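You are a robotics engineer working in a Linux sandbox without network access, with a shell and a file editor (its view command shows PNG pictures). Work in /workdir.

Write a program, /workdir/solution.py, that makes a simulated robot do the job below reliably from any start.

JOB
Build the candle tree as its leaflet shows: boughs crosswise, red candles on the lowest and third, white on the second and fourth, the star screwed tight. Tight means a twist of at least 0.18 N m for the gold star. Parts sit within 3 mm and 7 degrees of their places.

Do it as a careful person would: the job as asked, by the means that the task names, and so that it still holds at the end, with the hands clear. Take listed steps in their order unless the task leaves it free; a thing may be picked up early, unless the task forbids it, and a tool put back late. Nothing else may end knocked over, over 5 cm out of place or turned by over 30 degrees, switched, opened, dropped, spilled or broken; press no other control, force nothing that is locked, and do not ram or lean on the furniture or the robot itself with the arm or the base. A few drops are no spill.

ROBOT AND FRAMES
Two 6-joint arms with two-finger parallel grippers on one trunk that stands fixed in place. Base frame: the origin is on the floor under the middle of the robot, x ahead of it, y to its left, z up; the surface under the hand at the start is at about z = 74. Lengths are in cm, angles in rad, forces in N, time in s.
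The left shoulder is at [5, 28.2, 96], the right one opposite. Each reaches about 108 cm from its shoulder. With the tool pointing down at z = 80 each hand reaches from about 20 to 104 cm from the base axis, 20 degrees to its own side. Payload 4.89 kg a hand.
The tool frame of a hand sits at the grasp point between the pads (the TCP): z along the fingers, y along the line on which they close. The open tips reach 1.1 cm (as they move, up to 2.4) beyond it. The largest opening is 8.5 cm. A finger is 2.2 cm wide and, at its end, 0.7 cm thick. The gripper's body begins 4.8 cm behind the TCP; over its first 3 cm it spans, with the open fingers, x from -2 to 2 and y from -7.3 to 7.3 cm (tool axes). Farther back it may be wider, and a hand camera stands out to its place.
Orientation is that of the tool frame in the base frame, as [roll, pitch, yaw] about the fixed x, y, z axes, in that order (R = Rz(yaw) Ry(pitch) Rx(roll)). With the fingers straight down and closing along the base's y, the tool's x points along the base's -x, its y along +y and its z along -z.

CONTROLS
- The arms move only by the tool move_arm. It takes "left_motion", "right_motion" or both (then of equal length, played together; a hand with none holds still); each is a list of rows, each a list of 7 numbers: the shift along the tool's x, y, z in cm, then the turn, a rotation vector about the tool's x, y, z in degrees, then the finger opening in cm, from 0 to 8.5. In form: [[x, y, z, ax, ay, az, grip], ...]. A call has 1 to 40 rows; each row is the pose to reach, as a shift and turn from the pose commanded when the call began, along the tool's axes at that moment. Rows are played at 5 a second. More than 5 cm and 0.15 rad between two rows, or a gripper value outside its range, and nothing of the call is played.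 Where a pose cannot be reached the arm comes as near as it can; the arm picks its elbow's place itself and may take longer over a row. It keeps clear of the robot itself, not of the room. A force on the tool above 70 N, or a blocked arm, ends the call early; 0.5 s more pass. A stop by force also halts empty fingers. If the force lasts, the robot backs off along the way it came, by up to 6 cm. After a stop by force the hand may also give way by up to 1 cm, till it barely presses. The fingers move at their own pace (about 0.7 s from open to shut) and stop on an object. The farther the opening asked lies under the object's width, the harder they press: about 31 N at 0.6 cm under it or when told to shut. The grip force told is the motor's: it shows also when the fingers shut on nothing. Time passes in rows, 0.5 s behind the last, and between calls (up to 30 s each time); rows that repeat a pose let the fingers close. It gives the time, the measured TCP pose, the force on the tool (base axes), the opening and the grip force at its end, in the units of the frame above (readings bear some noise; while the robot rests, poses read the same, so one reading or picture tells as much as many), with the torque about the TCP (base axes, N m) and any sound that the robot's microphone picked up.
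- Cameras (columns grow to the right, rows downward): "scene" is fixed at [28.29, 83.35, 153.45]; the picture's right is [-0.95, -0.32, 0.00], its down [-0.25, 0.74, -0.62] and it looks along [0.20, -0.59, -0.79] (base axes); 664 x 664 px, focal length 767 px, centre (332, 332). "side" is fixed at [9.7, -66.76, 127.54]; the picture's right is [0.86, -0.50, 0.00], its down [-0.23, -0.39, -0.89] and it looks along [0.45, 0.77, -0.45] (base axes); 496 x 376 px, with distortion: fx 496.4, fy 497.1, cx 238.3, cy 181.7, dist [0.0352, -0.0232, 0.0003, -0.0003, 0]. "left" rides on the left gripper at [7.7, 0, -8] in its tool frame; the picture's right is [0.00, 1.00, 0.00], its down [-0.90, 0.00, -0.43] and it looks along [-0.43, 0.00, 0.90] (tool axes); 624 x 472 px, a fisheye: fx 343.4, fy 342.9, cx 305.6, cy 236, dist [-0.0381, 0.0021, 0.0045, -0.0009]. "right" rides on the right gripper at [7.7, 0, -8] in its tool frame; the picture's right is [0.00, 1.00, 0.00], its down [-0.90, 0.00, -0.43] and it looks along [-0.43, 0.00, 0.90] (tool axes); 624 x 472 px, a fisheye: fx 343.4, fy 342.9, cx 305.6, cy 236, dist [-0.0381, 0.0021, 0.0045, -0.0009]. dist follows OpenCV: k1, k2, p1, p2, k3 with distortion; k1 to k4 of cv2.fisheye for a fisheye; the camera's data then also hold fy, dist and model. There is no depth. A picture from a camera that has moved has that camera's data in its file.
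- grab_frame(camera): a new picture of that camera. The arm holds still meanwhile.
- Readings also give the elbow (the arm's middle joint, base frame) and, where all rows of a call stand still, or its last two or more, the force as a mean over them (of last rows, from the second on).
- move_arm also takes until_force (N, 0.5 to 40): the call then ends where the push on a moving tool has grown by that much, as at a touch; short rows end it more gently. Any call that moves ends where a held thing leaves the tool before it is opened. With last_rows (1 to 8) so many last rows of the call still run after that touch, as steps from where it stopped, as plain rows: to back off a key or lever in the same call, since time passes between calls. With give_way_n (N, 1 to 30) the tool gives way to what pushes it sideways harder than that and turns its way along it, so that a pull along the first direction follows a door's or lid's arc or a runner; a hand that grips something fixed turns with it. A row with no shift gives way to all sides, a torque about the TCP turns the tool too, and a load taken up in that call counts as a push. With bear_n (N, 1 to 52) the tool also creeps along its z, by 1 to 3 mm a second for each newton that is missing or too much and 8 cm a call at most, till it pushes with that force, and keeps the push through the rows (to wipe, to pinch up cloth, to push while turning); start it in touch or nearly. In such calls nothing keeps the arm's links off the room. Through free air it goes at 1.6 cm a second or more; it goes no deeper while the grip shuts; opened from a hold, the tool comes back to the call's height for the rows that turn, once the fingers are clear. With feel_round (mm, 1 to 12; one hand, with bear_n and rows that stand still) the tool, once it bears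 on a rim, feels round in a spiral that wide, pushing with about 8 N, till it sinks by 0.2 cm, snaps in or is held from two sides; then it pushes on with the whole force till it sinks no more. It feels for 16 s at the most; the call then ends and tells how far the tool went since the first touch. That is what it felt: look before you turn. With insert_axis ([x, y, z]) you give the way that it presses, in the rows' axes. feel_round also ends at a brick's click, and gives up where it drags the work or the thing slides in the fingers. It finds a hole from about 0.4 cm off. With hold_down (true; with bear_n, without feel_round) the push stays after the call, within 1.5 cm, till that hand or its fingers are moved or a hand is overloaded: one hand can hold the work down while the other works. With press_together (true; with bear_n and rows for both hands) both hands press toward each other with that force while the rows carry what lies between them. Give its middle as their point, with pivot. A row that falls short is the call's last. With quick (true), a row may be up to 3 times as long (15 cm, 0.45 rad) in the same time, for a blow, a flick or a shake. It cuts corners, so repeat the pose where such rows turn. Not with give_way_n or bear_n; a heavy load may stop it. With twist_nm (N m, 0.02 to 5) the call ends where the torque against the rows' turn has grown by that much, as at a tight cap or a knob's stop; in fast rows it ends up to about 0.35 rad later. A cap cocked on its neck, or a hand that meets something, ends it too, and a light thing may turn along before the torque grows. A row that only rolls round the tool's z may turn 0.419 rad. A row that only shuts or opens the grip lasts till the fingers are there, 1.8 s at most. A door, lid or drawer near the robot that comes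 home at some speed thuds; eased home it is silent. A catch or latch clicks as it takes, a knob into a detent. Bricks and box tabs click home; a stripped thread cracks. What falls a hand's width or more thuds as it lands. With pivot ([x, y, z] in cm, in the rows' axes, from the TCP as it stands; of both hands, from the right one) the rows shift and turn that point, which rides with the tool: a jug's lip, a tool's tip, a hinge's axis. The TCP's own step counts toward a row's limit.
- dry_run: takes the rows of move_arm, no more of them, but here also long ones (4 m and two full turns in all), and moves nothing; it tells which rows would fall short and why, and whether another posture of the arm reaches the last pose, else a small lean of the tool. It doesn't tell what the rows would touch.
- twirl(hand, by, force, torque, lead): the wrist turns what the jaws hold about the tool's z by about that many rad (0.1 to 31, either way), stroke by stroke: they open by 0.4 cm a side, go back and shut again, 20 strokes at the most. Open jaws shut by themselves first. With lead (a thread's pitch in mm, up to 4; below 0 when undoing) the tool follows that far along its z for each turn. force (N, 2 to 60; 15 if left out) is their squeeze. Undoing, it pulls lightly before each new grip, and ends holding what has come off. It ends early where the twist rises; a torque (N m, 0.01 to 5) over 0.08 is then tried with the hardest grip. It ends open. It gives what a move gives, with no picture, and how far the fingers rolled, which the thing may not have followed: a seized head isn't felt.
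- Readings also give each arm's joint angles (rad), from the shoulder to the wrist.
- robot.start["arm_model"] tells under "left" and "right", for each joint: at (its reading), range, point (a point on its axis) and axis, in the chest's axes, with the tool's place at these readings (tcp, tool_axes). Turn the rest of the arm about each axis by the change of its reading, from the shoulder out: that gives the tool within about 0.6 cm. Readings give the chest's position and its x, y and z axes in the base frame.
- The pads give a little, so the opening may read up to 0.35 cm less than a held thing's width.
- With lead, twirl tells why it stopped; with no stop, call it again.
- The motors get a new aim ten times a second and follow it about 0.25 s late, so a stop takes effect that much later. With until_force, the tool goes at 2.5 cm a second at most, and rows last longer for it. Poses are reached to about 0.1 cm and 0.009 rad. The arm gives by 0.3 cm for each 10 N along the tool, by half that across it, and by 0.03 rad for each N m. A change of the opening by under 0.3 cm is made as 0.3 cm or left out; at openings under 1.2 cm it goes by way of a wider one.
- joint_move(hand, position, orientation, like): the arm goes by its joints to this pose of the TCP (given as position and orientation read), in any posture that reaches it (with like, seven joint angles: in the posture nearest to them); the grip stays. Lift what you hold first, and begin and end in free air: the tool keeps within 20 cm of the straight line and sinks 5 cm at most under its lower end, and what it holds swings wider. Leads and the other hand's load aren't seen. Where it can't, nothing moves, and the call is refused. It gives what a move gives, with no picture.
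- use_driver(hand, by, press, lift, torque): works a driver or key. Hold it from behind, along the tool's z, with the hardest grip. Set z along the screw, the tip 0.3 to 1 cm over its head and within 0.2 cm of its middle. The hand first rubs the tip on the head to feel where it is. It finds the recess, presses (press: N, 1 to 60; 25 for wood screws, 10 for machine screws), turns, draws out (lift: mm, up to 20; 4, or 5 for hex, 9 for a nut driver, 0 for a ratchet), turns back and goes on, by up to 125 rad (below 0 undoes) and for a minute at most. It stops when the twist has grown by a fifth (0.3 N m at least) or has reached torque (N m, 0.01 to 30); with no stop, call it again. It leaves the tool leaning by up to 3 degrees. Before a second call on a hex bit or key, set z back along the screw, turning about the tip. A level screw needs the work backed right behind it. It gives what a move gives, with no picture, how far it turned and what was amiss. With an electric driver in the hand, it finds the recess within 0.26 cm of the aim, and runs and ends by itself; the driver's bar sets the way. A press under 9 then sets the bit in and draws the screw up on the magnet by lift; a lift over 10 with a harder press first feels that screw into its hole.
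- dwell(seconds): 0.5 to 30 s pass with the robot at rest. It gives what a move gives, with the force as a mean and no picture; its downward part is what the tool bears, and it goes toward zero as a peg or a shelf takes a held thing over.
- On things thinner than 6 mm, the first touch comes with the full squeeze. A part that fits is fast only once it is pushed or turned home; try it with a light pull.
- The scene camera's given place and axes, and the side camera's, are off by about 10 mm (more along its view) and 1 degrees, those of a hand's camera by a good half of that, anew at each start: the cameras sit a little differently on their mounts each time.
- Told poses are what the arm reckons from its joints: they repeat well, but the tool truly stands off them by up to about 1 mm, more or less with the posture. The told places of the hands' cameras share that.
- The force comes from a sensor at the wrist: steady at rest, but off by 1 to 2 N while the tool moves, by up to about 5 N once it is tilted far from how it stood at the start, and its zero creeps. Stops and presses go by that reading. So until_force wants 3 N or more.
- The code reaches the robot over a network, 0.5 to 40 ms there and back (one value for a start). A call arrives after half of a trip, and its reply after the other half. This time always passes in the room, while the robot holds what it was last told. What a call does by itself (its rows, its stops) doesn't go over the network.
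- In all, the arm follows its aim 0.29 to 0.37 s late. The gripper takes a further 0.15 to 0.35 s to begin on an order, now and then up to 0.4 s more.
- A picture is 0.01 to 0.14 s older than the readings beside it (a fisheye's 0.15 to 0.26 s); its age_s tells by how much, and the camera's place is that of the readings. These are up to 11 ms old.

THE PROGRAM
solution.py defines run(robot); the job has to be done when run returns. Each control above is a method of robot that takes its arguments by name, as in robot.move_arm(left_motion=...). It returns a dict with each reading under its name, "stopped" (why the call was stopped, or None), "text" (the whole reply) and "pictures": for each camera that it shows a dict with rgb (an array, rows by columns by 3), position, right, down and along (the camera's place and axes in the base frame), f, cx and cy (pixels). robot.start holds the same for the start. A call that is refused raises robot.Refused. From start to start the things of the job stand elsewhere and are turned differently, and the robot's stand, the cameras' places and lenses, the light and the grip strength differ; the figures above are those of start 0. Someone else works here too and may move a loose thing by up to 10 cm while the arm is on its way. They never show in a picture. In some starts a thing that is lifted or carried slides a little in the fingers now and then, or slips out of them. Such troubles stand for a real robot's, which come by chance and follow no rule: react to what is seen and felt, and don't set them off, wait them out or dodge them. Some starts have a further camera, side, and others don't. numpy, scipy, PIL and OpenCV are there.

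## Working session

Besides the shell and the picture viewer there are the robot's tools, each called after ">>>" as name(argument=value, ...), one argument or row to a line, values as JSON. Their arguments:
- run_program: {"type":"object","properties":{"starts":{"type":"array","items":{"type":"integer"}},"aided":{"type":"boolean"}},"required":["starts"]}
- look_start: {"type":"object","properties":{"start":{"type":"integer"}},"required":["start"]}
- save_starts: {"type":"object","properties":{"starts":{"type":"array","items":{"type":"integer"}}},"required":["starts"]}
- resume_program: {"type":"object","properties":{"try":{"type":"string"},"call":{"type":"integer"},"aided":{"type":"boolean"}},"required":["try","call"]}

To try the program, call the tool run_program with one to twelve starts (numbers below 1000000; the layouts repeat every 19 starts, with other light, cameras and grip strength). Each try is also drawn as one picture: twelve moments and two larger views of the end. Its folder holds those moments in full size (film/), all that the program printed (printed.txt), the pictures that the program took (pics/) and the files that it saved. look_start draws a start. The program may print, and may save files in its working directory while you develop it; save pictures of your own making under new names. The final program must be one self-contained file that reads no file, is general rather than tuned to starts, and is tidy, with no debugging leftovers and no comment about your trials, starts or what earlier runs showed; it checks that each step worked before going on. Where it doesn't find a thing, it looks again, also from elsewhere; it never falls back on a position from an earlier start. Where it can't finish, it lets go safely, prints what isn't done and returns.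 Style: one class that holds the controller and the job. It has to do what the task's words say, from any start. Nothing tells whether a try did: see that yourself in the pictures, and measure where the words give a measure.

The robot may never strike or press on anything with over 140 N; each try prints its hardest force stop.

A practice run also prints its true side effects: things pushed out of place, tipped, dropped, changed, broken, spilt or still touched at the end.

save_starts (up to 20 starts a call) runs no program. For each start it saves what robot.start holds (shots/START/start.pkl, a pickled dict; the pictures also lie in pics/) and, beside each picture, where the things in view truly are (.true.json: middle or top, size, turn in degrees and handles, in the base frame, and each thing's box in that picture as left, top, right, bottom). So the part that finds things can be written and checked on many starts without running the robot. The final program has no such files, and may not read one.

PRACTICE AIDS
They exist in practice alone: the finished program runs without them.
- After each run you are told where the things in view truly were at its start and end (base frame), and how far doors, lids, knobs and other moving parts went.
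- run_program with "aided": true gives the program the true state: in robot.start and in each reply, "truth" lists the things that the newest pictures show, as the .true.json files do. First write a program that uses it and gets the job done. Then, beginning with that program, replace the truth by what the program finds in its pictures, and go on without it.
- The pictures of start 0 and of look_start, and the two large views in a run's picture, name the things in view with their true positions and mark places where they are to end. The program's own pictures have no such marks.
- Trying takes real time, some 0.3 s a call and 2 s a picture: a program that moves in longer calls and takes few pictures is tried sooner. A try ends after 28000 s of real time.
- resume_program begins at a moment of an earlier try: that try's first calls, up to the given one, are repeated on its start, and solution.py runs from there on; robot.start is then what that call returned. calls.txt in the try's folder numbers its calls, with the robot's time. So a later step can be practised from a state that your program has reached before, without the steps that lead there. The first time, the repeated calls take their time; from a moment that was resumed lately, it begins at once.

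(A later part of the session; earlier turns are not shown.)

```bash
cd /workdir && sed -n 300,620p src/6_job.py
```

```text
        options = [(hazard(self.arms[hand], tool, 4, maps) + abs(yaw) / 200, hand, tool)
                   for hand in HANDS if not self.held[hand] for yaw in range(-150, 151, 30)
                   for tool in [shift(*self.stand.pose[:2, 3], STUD_TOP + 10) @ pointing(yaw) @ shift(*-CAMERA)]]
        _, hand, tool = min(options, key=lambda option: option[0])
        self.park(OTHER[hand])
        self.travel(hand, shift(z=5) @ tool)
        before = self.stand.pose
        self.locate_tree([self.look(hand)])
        views = []
        for offset in circle(1.2, 0, count=3):
            self.go(hand, shift(*offset) @ self.stand.pose @ inv(before) @ tool)
            views.append(self.look(hand))
        spread = (0.3, 0.3, 0.1, 0.3, 0.3, 40)
        best = max((fit(whole, self.stand.pose @ turn(z=yaw), views, spread) for yaw in range(-75, 91, 15)),
                   key=lambda result: result.score)
        self.follow_tree(upright(fit(whole, best.pose, views, spread).pose))
        self.post_measured = True
        DBG("post", self)

    def check_held(self, hand, view):
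        """Measures how the held part sits in the fingers now; it can slide along them and swivel between them."""
        held = self.held[hand]
        grip = inv(held.inner)
        pivot = shift(*apply(grip, (0, 0, 1.5))) @ turn(z=bearing(grip[:, 1]) - 90)
        result = fit(held.part, view.tool @ held.inner, [view], (0.05, 0.05, 0.2, 0.2, 3, 0.2), self.things(), pivot=pivot)
        DBG("held", self, hand, as_vector(inv(view.tool @ held.inner) @ result.pose), result)
        if result.score > 0.4:
            held.inner = inv(view.tool) @ result.pose

    # ---- picking up

    def pick_options(self, part, purpose, maps):
        """All ways to take a loose part, cheapest first."""
        options = [Record(cost=cost + grasp.cost - 0.01 * SIDE[hand] * pose[1, 3], hand=hand, part=part, grasp=grasp,
                          pose=pose)
                   for hand in HANDS for grasp in grasps(part, purpose)
                   for cost, pose in grasp_options(self.arms[hand], part, part.pose, grasp, maps, twins(part))[:3]]
        return sorted(options, key=lambda option: option.cost)

    def first_reachable(self, plans):
        """The cheapest plan that is in reach.

        After repeated setbacks the choice varies, so that the same plan does not fail again and again."""
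        for plan in sorted(plans, key=lambda plan: plan.cost + self.chance.uniform(0, self.failures // 2)):
            arm = self.arms[plan.hand]
            if len(arm.barred) < 30 and all(posture(arm, tool).strain < np.inf for tool in plan.tools):
                self.park(OTHER[plan.hand])
                if self.reachable(plan.hand, *plan.tools):
                    return plan
                tool = plan.tools[-1 if self.reachable(plan.hand, plan.tools[0]) else 0]
                arm.barred.append(apply(tool, (0, 0, -arm.hand)))
                DBG("unreachable", plan.hand, tool[:3, 3])
        return None

    def take_hold(self, plan):
        """Goes to a part, measures it twice on the way down and closes the fingers on it."""
        hand, part, grasp = plan.hand, plan.part, plan.grasp
        part.pose = plan.pose
        self.travel(hand, self.lookout(hand, part.pose @ grasp.tool, 10), opening=grasp.opening)
        views = [self.look(hand)]
        self.locate(part, views)
        self.go(hand, shift(z=10) @ part.pose @ grasp.tool)
        self.descend(hand, shift(z=4) @ part.pose @ grasp.tool)
        views.append(self.look(hand))
        self.locate(part, views)
        self.descend(hand, shift(z=3) @ part.pose @ grasp.tool, part.pose @ grasp.tool)
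        self.close(hand, part, grasp)

    def pick(self, plan):
        """Takes hold of a part and lifts it, first drawing it out if it lies under a bough."""
        self.take_hold(plan)
        tool, roof = self.aim[plan.hand], cv2.dilate(top_map(self.tree[1:]), disc(0.5))
        points = apply(tool @ self.held[plan.hand].inner, plan.part.skin)
        outward, drawn = unit((tool - self.stand.pose)[:3, 3] * (1, 1, 0)), np.array([0, 0, 0.3])
        while (roof[cells(points + drawn)] > points[:, 2].max()).any() and norm(drawn) < 20:
            drawn += 0.5 * outward
        self.move(plan.hand, *(shift(*drawn) @ shift(z=z) @ tool for z in (0, 3)), step=0.5, until_force=15)

    def descend(self, hand, *goals):
        """Goes down with a light touch. If something is in the way, backs off and looks at the place again."""
        start = self.aim[hand]
        if not self.move(hand, *goals, step=0.5, until_force=5) and norm((self.aim[hand] - goals[-1])[:3, 3]) > 0.3:
            self.go(hand, at_height(self.aim[hand], start[2, 3] + 3), step=1)
            self.take_stock(self.look_round(goals[-1]))
            raise RuntimeError(f"something is in the way of the {hand} hand")

    def close(self, hand, part, grasp):
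        self.set_fingers(hand, 0)
        if abs(self.width(hand) - grasp.width + 0.1) > 0.4:
            self.set_fingers(hand, grasp.opening)
            part.pose, part.last_seen = None, part.pose
            raise RuntimeError(f"the fingers missed the {part.name}")
        slip = (inv(self.pose(hand)) @ part.pose @ grasp.tool)[:3, 3]
        self.held[hand] = Record(part=part, width=grasp.width, inner=shift(slip[0], 0, slip[2]) @ inv(grasp.tool),
                                 tries=3 if part.kind in ("candle", "star") else 1)
        DBG("closed", self, hand, part)
        part.pose = None

    def release(self, hand, room=1.2):
        held, self.held[hand] = self.held[hand], None
        held.part.pose = self.pose(hand) @ held.inner
        self.set_fingers(hand, held.width + room)

    def rise(self, hand, height=4):
        self.go(hand, shift(z=height) @ self.aim[hand], step=1)

    def seat_options(self, hand, part, seat, tool, width, maps):
        """The turns of a part in its seat at which the hand, holding it so, has room, cheapest first."""
        changes = [change for change in twins(part) if lean(change) < 1]
        options, grasp = [], Record(tool=tool, opening=width + 1.2)
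        for cost, pose in grasp_options(self.arms[hand], part, seat, grasp, maps, changes):
            change = inv(seat) @ pose
            options.append((cost + 0.5 * (part.kind == "candle") * abs((change @ tool)[1, 1]), change))
        return sorted(options, key=lambda option: option[0])

    def mount_plans(self, part, seat, maps):
        """The ways to take a loose part that also let the hand put it into the seat."""
        plans, at_seat = [], {}
        for plan in self.pick_options(part, "mount", maps):
            key = (plan.hand, plan.grasp.tool.tobytes())
            if key not in at_seat:
                at_seat[key] = self.seat_options(plan.hand, part, seat, plan.grasp.tool, plan.grasp.width, maps)
            for cost, change in at_seat[key][:2]:
                tools = [pose @ plan.grasp.tool for pose in (plan.pose, seat @ change)]
                plans.append(Record(**{**vars(plan), "cost": plan.cost + cost}, goal=seat @ change, tools=tools))
        return plans

    def fetch(self, name, seat):
        """Gets a part of this name into a hand, ready for the seat, or else moves a part to make that possible."""
        parts = [part for part in self.loose if part.name == name and part.pose is not None]
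        if not parts:
            raise RuntimeError(f"no {name} was found")
        plans = [plan for part in parts for plan in self.mount_plans(part, seat, self.maps(part))]
        for plan in plans:
            plan.cost -= 0.3 * max(0, 22 - apart(plan.pose, self.stand.pose))  # what lies near the tree goes first
        plan = self.first_reachable(plans)
        DBG("plan", name, len(plans), plan and (plan.hand, round(plan.cost, 2), [as_vector(t @ inv(pointing())) for t in plan.tools]))
        if plan:
            if not (plan.cost > AWKWARD and self.set_aside(plan.part, seat) or self.make_way(plan)):
                self.pick(plan)
        elif not any(lying(part) and self.pass_over(part) or self.unblock(part, seat) for part in parts):
            self.wary, self.trim = True, min(self.trim + 0.5, 1.5)
            raise RuntimeError(f"there is no room to handle the {name}")

    def unblock(self, part, seat=None):
        """Sets a part aside, or else the neighbour that is most in its way. False if neither helps."""
        def ways(others):
            maps = self.maps(part, *others)
            return len(self.pick_options(part, "shift", maps) + ([] if seat is None else self.mount_plans(part, seat, maps)))

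        if self.set_aside(part, seat):
            return True
        near = [other for other in self.things(part, *self.tree)
                if min(apart(other.pose, place) for place in (part.pose, self.stand.pose)) < 18]
        near.sort(key=lambda other: (-ways([other]), apart(other.pose, part.pose)))
        return ways(near) > ways([]) and any(self.set_aside(other) for other in near[:3])

    def pass_over(self, part):
        """Picks up a lying part by its foot and gives it to the other hand, which takes it along its axis."""
        plans = self.pick_options(part, "pass", self.maps(part))
        for plan in plans:
            plan.tools = [plan.pose @ plan.grasp.tool]
        plan = self.first_reachable(plans)
        if not plan:
            return False
        giver, taker = plan.hand, OTHER[plan.hand]
        grasp, maps = grasps(placed(part, shift()), "mount")[0], self.maps(part)
        meetings = []
        for x, y, z in itertools.product((46, 52, 58), range(-24, 33, 8), (14, 22, 32)):
            pose = shift(x, y, z) @ turn(z=90 * SIDE[taker]) @ turn(y=45)
            for change in twins(part):
                tools = {giver: pose @ plan.grasp.tool, taker: pose @ change @ grasp.tool}
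                if abs((change @ grasp.tool)[0, 1]) > 0.99:
                    cost = sum(hazard(self.arms[hand], shift(z=-5) @ tool @ shift(z=-back), 5, maps)
                               for hand, tool in tools.items() for back in (0, 10))
                    meetings.append((cost + z / 100 + 5 / (1 + apart(pose, self.stand.pose)), pose, change))
        _, pose, change = min(meetings, key=lambda meeting: meeting[0])
        self.pick(plan)
        self.travel(giver, pose @ plan.grasp.tool)
        self.check_held(giver, self.look(giver))
        pose = self.pose(giver) @ self.held[giver].inner @ change
        self.travel(taker, pose @ grasp.tool @ shift(-3, 0, -10), opening=grasp.opening + 1)
        views = []
        for back in (3.5, 0):
            views.append(self.look(taker))
            self.check_grip(giver)
            result = fit(part, pose, views, (0.2, 0.2, 0.15, 1, 2, 1))
            DBG("pass", as_vector(inv(pose) @ result.pose), result.score)
            pose = result.pose if result.score > 0.35 else pose
            self.go(taker, pose @ grasp.tool @ shift(z=-back), step=0.5, until_force=6)
        self.close(taker, placed(part, pose), grasp)
        self.held[taker].part = part
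        self.release(giver)
        part.pose = None
        self.go(giver, self.aim[giver] @ shift(z=-10), step=1.5)
        self.park(giver)
        return True

    def effort(self, part, maps):
        """The cost of the easiest grasp of a part."""
        return min((cost for grasp in grasps(part, "pass" if lying(part) else "mount") for hand in HANDS
                    for cost, _ in grasp_options(self.arms[hand], part, part.pose, grasp, maps, twins(part))),
                   default=np.inf)

    def bare_table(self, maps):
        """Plan map of the distance to the nearest thing, edge of the table or place that has not been seen."""
        bare = cv2.morphologyEx(np.uint8((self.relief >= 0) & (self.relief < 1.2)), cv2.MORPH_CLOSE, disc(0.75))
        return CELL * ndimage.distance_transform_edt(cv2.erode(bare, disc(0.5), borderValue=0) * (maps[..., 0] < 0))

    def resting_places(self, part, pose, maps):
        """Copies of a part on bare spots clear of the tree, the near and roomy ones first."""
        room, centre = self.bare_table(maps), middle(placed(part, pose))
        centred = shift(*-centre[:2], -apply(pose, part.skin)[:, 2].min()) @ pose
        spots = [spot for spot in grid(3.0).reshape(-1, 3) if room[cells(spot)] > 3.5 and spot[0] < 78]
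        for spot in sorted(spots, key=lambda spot: abs(norm(spot - centre) - 12) - 4 * min(room[cells(spot)], 7)):
            for yaw in (0, 45, -45, 90, -90):
                goal = placed(part, shift(*spot) @ turn(z=yaw) @ centred)
                points = apply(goal.pose, part.skin)[:, :2]
                if room[cells(points)].min() > 2.2 and norm(points - self.stand.pose[:2, 3], axis=1).min() > 19:
                    yield goal

    def carry_plans(self, options, goal, maps, limit):
        """Those ways to take a part that also let the hand put it down at the goal, at a cost under the limit."""
        plans = []
        for option in options:
            tool = option.pose @ option.grasp.tool
            tools = [tool, goal @ inv(option.part.pose) @ tool]
            if hazard(self.arms[option.hand], tools[1], option.grasp.opening, maps) < limit:
                plans.append(Record(**vars(option), tools=tools))
        return plans

    def set_aside(self, part, seat=None):
        """Moves a part to where it is easy to take, and to bring to the seat if one is given. False if it can't."""
        maps = self.maps(part)
        options = self.pick_options(part, "shift", maps)[:8]
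        for goal in itertools.islice(self.resting_places(part, part.pose, maps), 150 if options else 0):
            plans = self.carry_plans(options, goal.pose, maps, 0.6)
            handy = plans and self.effort(goal, maps) < 2 and (
                seat is None or lying(part) or any(way.cost < AWKWARD - 1 for way in self.mount_plans(goal, seat, maps)))
            plan = handy and self.first_reachable(plans)
            if plan:
                DBG("aside", part.name, middle(goal), round(plan.cost, 2))
                self.pick(plan)
                self.set_down(plan.hand, plan.tools[1])
                return True
        return False

    def set_down(self, hand, tool):
        """Takes what the hand holds to a place on the table, lowers it till it touches and lets go."""
        held = self.held[hand]
        held.part.host = None
        self.travel(hand, shift(z=4) @ tool)
        drop = apply(self.aim[hand] @ held.inner, held.part.skin)[:, 2].min()
        if self.move(hand, shift(z=0.6 - drop) @ self.aim[hand], step=0.4, until_force=5):
            self.move(hand, shift(z=-0.8) @ self.aim[hand], step=0.1, until_force=3)
        self.release(hand)
        self.rise(hand)

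    def make_way(self, plan):
        """Sets aside a loose part that the tree would cover or hem in after this plan. False if there is none."""
        tree = self.tree + [placed(plan.part, plan.goal)]
        later, roof = obstacle_maps(self.clutter, tree), cv2.dilate(top_map(tree[1:]), disc(0.75))
        near = [part for part in self.loose
                if part is not plan.part and part.pose is not None and apart(part.pose, self.stand.pose) < 28]
        return any(self.unblock(part) for part in near
                   if roof[cells(apply(part.pose, part.skin))].max() > 0
                   or self.effort(part, later) > (5 if part.kind == "candle" else 2))

    def site_cost(self, pose, racked, margin):
        """How awkward the two lowest levels are to build on a stand at this pose; infinite if there is no room."""
        maps, costs = obstacle_maps(self.clutter, racked + [placed(self.stand, pose)]), []
        for level, model in enumerate(self.boughs[:2]):
            bough = placed(model, pose @ bough_seat(level))
            tips = apply(bough.pose, bough.skin[abs(bough.skin[:, 0]) > 7])
            if gap(maps, tips, 0) < margin or any(norm((tips - middle(candle))[:, :2], axis=1).min() < 1.5 + margin
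                                                  for candle in racked):
                return np.inf
            parts = [bough] + [placed(self.candles[0], bough.pose @ seat) for seat in cup_seats(bough)]
            costs += [self.effort(part, maps) for part in parts]
        bare = obstacle_maps(self.clutter, racked)
        trapped = any(not self.pick_options(part, "shift", maps) and self.pick_options(part, "shift", bare)
                      for part in self.things(self.stand, *racked) if apart(part.pose, pose) < 25)
        DBG("costs", np.array(costs), trapped)
        return np.inf if trapped or max(costs) > 3 - margin else sum(costs)

    def settle_stand(self):
        """Chooses the way that the lowest bough will point. If neither has room, slides the stand and gives False."""
        racked, here = self.racked(), self.stand.pose
        costs = [self.site_cost(here @ turn(z=yaw), racked, 0.5) for yaw in (0, 90)]
        DBG("site", costs)
        if min(costs) < np.inf:
            self.stand.pose = here @ turn(z=90 * np.argmin(costs))
            return True
        maps, fixed = self.maps(self.stand), obstacle_maps(self.clutter, racked)
        room, options = self.bare_table(fixed), self.pick_options(self.stand, "shift", maps)
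        for offset in np.vstack([circle(distance, 0, count=16) for distance in (2.5, 4.5, 7, 10, 14)]):
            goal = shift(*offset) @ here
            clear = room[cells(here[:3, 3] + np.outer(np.linspace(0, 1, 9), offset))]
            if (clear[-1] < 7 or clear.min() < min(clear[0] - CELL, 7)
                    or all(self.site_cost(goal @ turn(z=yaw), racked, 1.25) == np.inf for yaw in (0, 90))):
                continue
            track = top_map([placed(self.stand, shift(*offset * share) @ here) for share in (0.25, 0.5, 0.75, 1)])
            track = cv2.dilate(track, disc(0.5))
            hit = [part for part in self.things(self.stand) if track[cells(apply(part.pose, part.skin))].max() > 0]
            if any(self.set_aside(part) for part in hit):
                return False
            plan = not hit and self.first_reachable(self.carry_plans(options, goal, maps, 3))
            if plan:
                DBG("aside", "stand", goal[:3, 3], plan.cost)
                self.post_measured = False
                self.take_hold(plan)
                tools = [shift(*offset * share) @ shift(z=z) @ self.aim[plan.hand]
                         for share, z in ((0, 0.6), (1, 0.6), (1, 0))]
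                self.move(plan.hand, *tools, step=0.3, until_force=30)
                self.release(plan.hand, 2)
                self.stand.pose = upright(self.stand.pose)
                return False
        raise RuntimeError("the stand has no room for the boughs")

    # ---- building
```

```bash
cd /workdir && sed -n 620,900p src/6_job.py
```

```text
    def thread(self, hand):
        """Guides the held bough or bead down the post till it rests."""
        held, part = self.held[hand], self.held[hand].part
        floor, offset = part.seat[2, 3], np.zeros(2)

        def tool(height):
            return shift(*offset) @ at_height(self.stand.pose @ part.seat, height) @ inv(held.inner)

        aside = 5.0 * (part.kind == "bough")  # right above the post, a bough would hide the stand
        self.travel(hand, min((tool(STUD_TOP + 2.5) @ shift(y=side * aside) for side in (-1, 1)),
                              key=lambda pose: posture(self.arms[hand], pose).strain))
        view = self.look(hand)
        self.check_held(hand, view)
        self.locate_tree([view])
        self.go(hand, tool(STUD_TOP + 2.5), tool(STUD_TOP + 0.8), step=1.5)
        free, snags, spins = self.force(hand), 0, iter((-4, 8, -12, 16, -8))
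        stages = [POST_TOP - depth for depth in (0.55, 1.2, 2.5, 8, 14) if POST_TOP - depth > floor + 1] + [floor + 0.6]
        while stages and snags < 5:
            went = self.move(hand, tool(stages[0]), until_force=10, step=0.25 if stages[0] > 18 or snags else 0.5)
            height = (self.pose(hand) @ held.inner)[2, 3]
            if not went:
                self.move(hand, tool(height - 0.2), step=0.1)  # a light press tells which way the post pushes
            push = (self.force(hand) - free)[:2]
            DBG("thread", went, round(height, 2), self.force(hand) - free, offset, self.twist(hand))
            if norm(push) > 1.2:
                offset += min(0.03 * norm(push), 0.08) * unit(push)
            elif not went and part.kind == "bough" and height > POST_TOP - 1.2:
                self.follow_tree(self.stand.pose @ turn(z=next(spins)))
            if went:
                stages.pop(0)
            else:
                snags += 1 if height > POST_TOP - 1.2 else 3  # lower down, pushing only wedges the part
                self.go(hand, tool(height + 0.6), step=0.3)
        touched = not stages and not self.move(hand, tool(floor - 0.7), step=0.1, until_force=5)
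        DBG("seated", touched, round((self.pose(hand) @ held.inner)[2, 3] - floor, 2), self.force(hand) - free)
        if not touched:
            self.post_measured = False
            self.go(hand, tool(STUD_TOP + 2.5), step=0.5)
            raise RuntimeError(f"the {part.name} does not go down the post")

    def plant(self, hand):
        """Sets the held candle into its cup. Where it catches on the rim, the bough dips and shows that."""
        held, part = self.held[hand], self.held[hand].part

        def tool(rise):
            cup = part.host.pose @ part.seat
            return upright(cup, cup[2, 3] + rise) @ inv(held.inner)

        self.travel(hand, self.lookout(hand, tool(0), 5))
        views = [self.look(hand)]
        self.locate_tree(views)
        self.locate_bough(part.host, views)
        self.go(hand, tool(5), tool(2.4), step=1.5)
        views.append(self.look(hand))
        self.check_held(hand, views[-1])
        self.locate_bough(part.host, views)
        above, below = tool(1.3), tool(0.15)
        for nudge in NUDGES[:7]:
            self.go(hand, shift(*nudge) @ above, step=0.5)
            self.move(hand, shift(*nudge) @ below, step=0.15, until_force=5)
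            self.locate_bough(part.host, [self.look(hand)])
            error = inv(part.host.pose @ part.seat) @ self.pose(hand) @ held.inner
            DBG("planted", self, hand, nudge, as_vector(error))
            if error[2, 3] < 0.55:
                return
            self.go(hand, shift(*nudge) @ above, step=0.3)
        raise RuntimeError(f"the {part.name} does not go into its cup")

    def locate_bough(self, bough, views):
        """Measures a bough on the tree, where it has some play to swing and to see-saw."""
        result = fit(bough, bough.pose, views, (0.1, 0.1, 0.1, 1, 3, 3), self.things(bough))
        DBG("bough", as_vector(inv(bough.pose) @ result.pose), round(result.score, 2), round(result.marks, 2))
        if result.score < 0.4:
            raise RuntimeError(f"the {bough.name} does not show on the tree")
        for part in self.tree:
            if part.host is bough:
                part.pose = result.pose @ inv(bough.pose) @ part.pose
        bough.pose = result.pose

    def crown(self, hand):
        """Sets the held star on the stud, on which it sinks till the thread begins."""
        held = self.held[hand]

        def tool(height):
            return at_height(self.stand.pose @ held.part.seat, height) @ inv(held.inner)

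        self.travel(hand, self.lookout(hand, tool(STUD_TOP), 3))
        views = [self.look(hand)]
        self.locate_tree(views)
        self.go(hand, tool(STUD_TOP + 3))
        views.append(self.look(hand))
        self.check_held(hand, views[-1])
        self.locate_tree(views)
        for nudge in NUDGES:
            above = shift(*nudge) @ tool(STUD_TOP + 0.4)
            self.go(hand, above, step=0.5)
            touched = not self.move(hand, shift(*nudge) @ tool(POST_TOP - 0.1), step=0.1, until_force=4)
            DBG("star down", touched, nudge, (self.pose(hand) @ held.inner)[2, 3], self.force(hand))
            if touched and (self.pose(hand) @ held.inner)[2, 3] < STUD_TOP - 0.7:
                return
            self.go(hand, above, step=0.5)
        raise RuntimeError("the star does not go onto the stud")

    def tighten(self, star):
        """Turns the star clockwise, half a turn at a time, till the wrist feels that it is tight."""
        grasp, maps, offset = grasps(star, "mount")[0], self.maps(star), np.zeros(2)

        def tool(yaw):
            return shift(*(self.stand.pose[:2, 3] + offset), star.pose[2, 3]) @ turn(z=yaw) @ grasp.tool

        def cost(hand, yaw):
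            worst = max(hazard(self.arms[hand], tool(yaw + angle), 8, maps) for angle in range(-15, 196, 15))
            return worst + apart(self.aim[hand], star.pose) / 20 + abs(bearing(-tool(yaw + 90)[:, 0])) / 500

        hand, last = min(itertools.product(HANDS, range(0, 360, 15)), key=lambda option: cost(*option))
        self.park(OTHER[hand])
        self.travel(hand, shift(z=6) @ tool(last + 90), opening=8)
        views = [self.look(hand)]
        self.locate_tree(views)
        fits = [fit(star, star.pose @ turn(z=yaw), views, (0.1, 0.1, 0.2, 1, 1, 10)) for yaw in range(0, 180, 15)]
        yaw = bearing(max(fits, key=lambda result: result.score).pose[:, 0])
        DBG("staryaw", yaw, bearing(star.pose[:, 0]), [round(result.score, 2) for result in fits])
        for stroke in range(20):
            first = tool(last + 10 + (yaw - last - 10) % 180)
            self.go(hand, at_height(first, self.aim[hand][2, 3]), step_angle=15)
            self.descend(hand, first)
            self.set_fingers(hand, 0)
            if abs(self.width(hand) - grasp.width) < 0.4:
                self.move(hand, tool(last), step_angle=6, bear_n=7, twist_nm=TIGHT - 0.02)
            push, twist = self.force(hand), self.twist(hand)
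            DBG("stroke", stroke, self.pose(hand)[:3, 3], bearing(self.pose(hand)[:, 0]), push, twist, self.reading["stopped"])
            yaw, gripped = bearing((self.pose(hand) @ inv(grasp.tool))[:, 0]), abs(self.width(hand) - grasp.width) < 0.4
            self.set_fingers(hand, 8)
            offset += 0.015 * np.clip(push - self.force(hand), -4, 4)[:2]
            DBG("  twist", self.twist(hand) - twist, offset, self)
            tight = self.twist(hand) - twist >= TIGHT
            if tight or not gripped:
                break
        star.pose = shift(*star.pose[:3, 3]) @ turn(z=yaw)
        self.rise(hand, 6)
        if not (gripped and tight):
            raise RuntimeError("the star is not tight")
        return True

    def sits(self, part, views):
        """Whether the pictures show a part in its seat."""
        views = nearest_views(views, (part.host.pose @ part.seat)[:3, 3], 7) or views
        if part.host is not self.stand:
            self.locate_bough(part.host, views)
        goal = part.host.pose @ part.seat
        floor = goal[2, 3] + (1.2 if part.kind == "candle" else -1)
        result = fit(part, goal, views, (0.1, 0.1, 0.4, 3, 3, 3), self.things(part), floor=floor)
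        error = inv(goal) @ result.pose
        DBG("sits", part.name, as_vector(error), round(result.score, 2), round(result.marks, 2))
        return result.score > 0.5 and norm(error[:3, 3]) < 0.35 and lean(error) < 6

    def confirm(self, part, views):
        """Counts a part as mounted if it sits in its seat, and as lost if not. The star is judged by touch."""
        if views and not self.sits(part, views):
            part.pose, part.last_seen = None, part.pose
            return False
        if views:
            part.pose = part.host.pose @ part.seat
        self.loose = [other for other in self.loose if other is not part]
        self.tree.append(part)
        DBG("added", self, part)
        return True

    def add(self, name, host, seat):
        """Works toward getting a part of this name into a seat, given in the frame of the part that carries it.

        Gives the part once it is there."""
        for hand, held in self.held.items():
            if held:
                held.tries -= 1
                if held.tries <= 0 or held.part.name != name:
                    self.put_away(hand)
        if self.failures in (4, 6):
            for part in self.things(*self.tree):
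                if part.name == name:
                    self.distrust(part)
        count = len(self.tree)
        self.search(name)
        if len(self.tree) > count:
            return self.tree[-1]
        if self.stand.pose is None:
            raise RuntimeError("no stand was found")
        if not self.post_measured:
            self.measure_post()
        if not any(self.held.values()) and (count > 1 or self.settle_stand()):
            self.fetch(name, host.pose @ seat)
        hand = next((hand for hand in HANDS if self.held[hand]), None)
        return hand and self.mount_part(hand, host, seat)

    def mount_part(self, hand, host, seat):
        """Puts the held part into its seat and lets go. Gives the part if it then sits there."""
        held, part = self.held[hand], self.held[hand].part
        goal, grip = host.pose @ seat, inv(held.inner)
        options = self.seat_options(hand, part, goal, grip, held.width, self.maps())
        plan = self.first_reachable([Record(cost=cost, hand=hand, seat=seat @ change, tools=[goal @ change @ grip])
                                     for cost, change in options])
        if not plan:
            raise RuntimeError(f"there is no room to mount the {part.name} as it is held")
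        part.host, part.seat = host, plan.seat
        {"candle": self.plant, "star": self.crown}.get(part.kind, self.thread)(hand)
        self.release(hand)
        self.rise(hand)
        return self.confirm(part, [] if part.kind == "star" else [self.look(hand)]) and part

    def put_away(self, hand):
        """Lays what the hand holds on a bare spot."""
        held, maps = self.held[hand], self.maps()
        for goal in self.resting_places(held.part, self.aim[hand] @ held.inner, maps):
            if hazard(self.arms[hand], goal.pose @ inv(held.inner), held.width + 1.2, maps) < 1:
                return self.set_down(hand, goal.pose @ inv(held.inner))
        raise RuntimeError(f"there is no place to lay the {held.part.name} down")

    def persist(self, step, *details):
        """Repeats a step till it gives a result, or till there have been too many setbacks."""
        self.failures, self.wary, self.trim = 0, False, 0.0
        for _ in range(24):
            for arm in self.arms.values():
                arm.barred.clear()
            try:
                result = step(*details)
                if result:
                    return result
            except self.setbacks as setback:
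                self.failures += 1
                if self.failures > 8:
                    raise
                print(f"Trying again: {setback}.")
        raise RuntimeError("the work makes no headway")

    def inspect(self):
        """Looks the tree over and puts back any candle that has left its cup. True if all were in place."""
        views = self.look_round(self.stand.pose)
        self.locate_tree(views)
        strays = [part for part in self.tree if part.kind == "candle" and not self.sits(part, views)]
        for part in strays:
            self.tree = [other for other in self.tree if other is not part]
            self.loose.append(part)
            part.pose, part.last_seen = None, part.pose
            self.persist(self.add, part.name, part.host, part.seat)
        return not strays

    def build(self):
        self.persist(self.prepare)
        for level, (bough, (_, colour)) in enumerate(zip(self.boughs, LEAFLET)):
            self.persist(self.add, bough.name, self.stand, bough_seat(level))
            self.persist(self.add, "bead", self.stand, bough_seat(level) @ shift(z=BOUGH_HEIGHT))
            for seat in cup_seats(bough) if colour else ():
                self.persist(self.add, colour + " candle", bough, seat)
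        self.persist(self.tighten, self.persist(self.add, "star", self.stand, bough_seat(len(LEAFLET))))
        self.persist(self.inspect)

    def withdraw(self, hand):
        """Lays down what the hand still holds and takes it clear of the work."""
        if self.held[hand]:
            self.put_away(hand)
        self.park(hand)
        return True

    def run(self):
        try:
            self.build()
            print("The candle tree is built and its star is tight.")
        except self.setbacks as setback:
            print(f"The job is not done: {setback}. Not on the tree:", ", ".join(part.name for part in self.loose) or "-")
        finally:
            for hand in sorted(HANDS, key=lambda hand: bool(self.held[hand])):
                try:
                    self.persist(self.withdraw, hand)
                except self.setbacks as setback:
                    print(f"The {hand} hand is not clear of the work: {setback}.")


def run(robot):
    TreeBuilder(robot).run()
```

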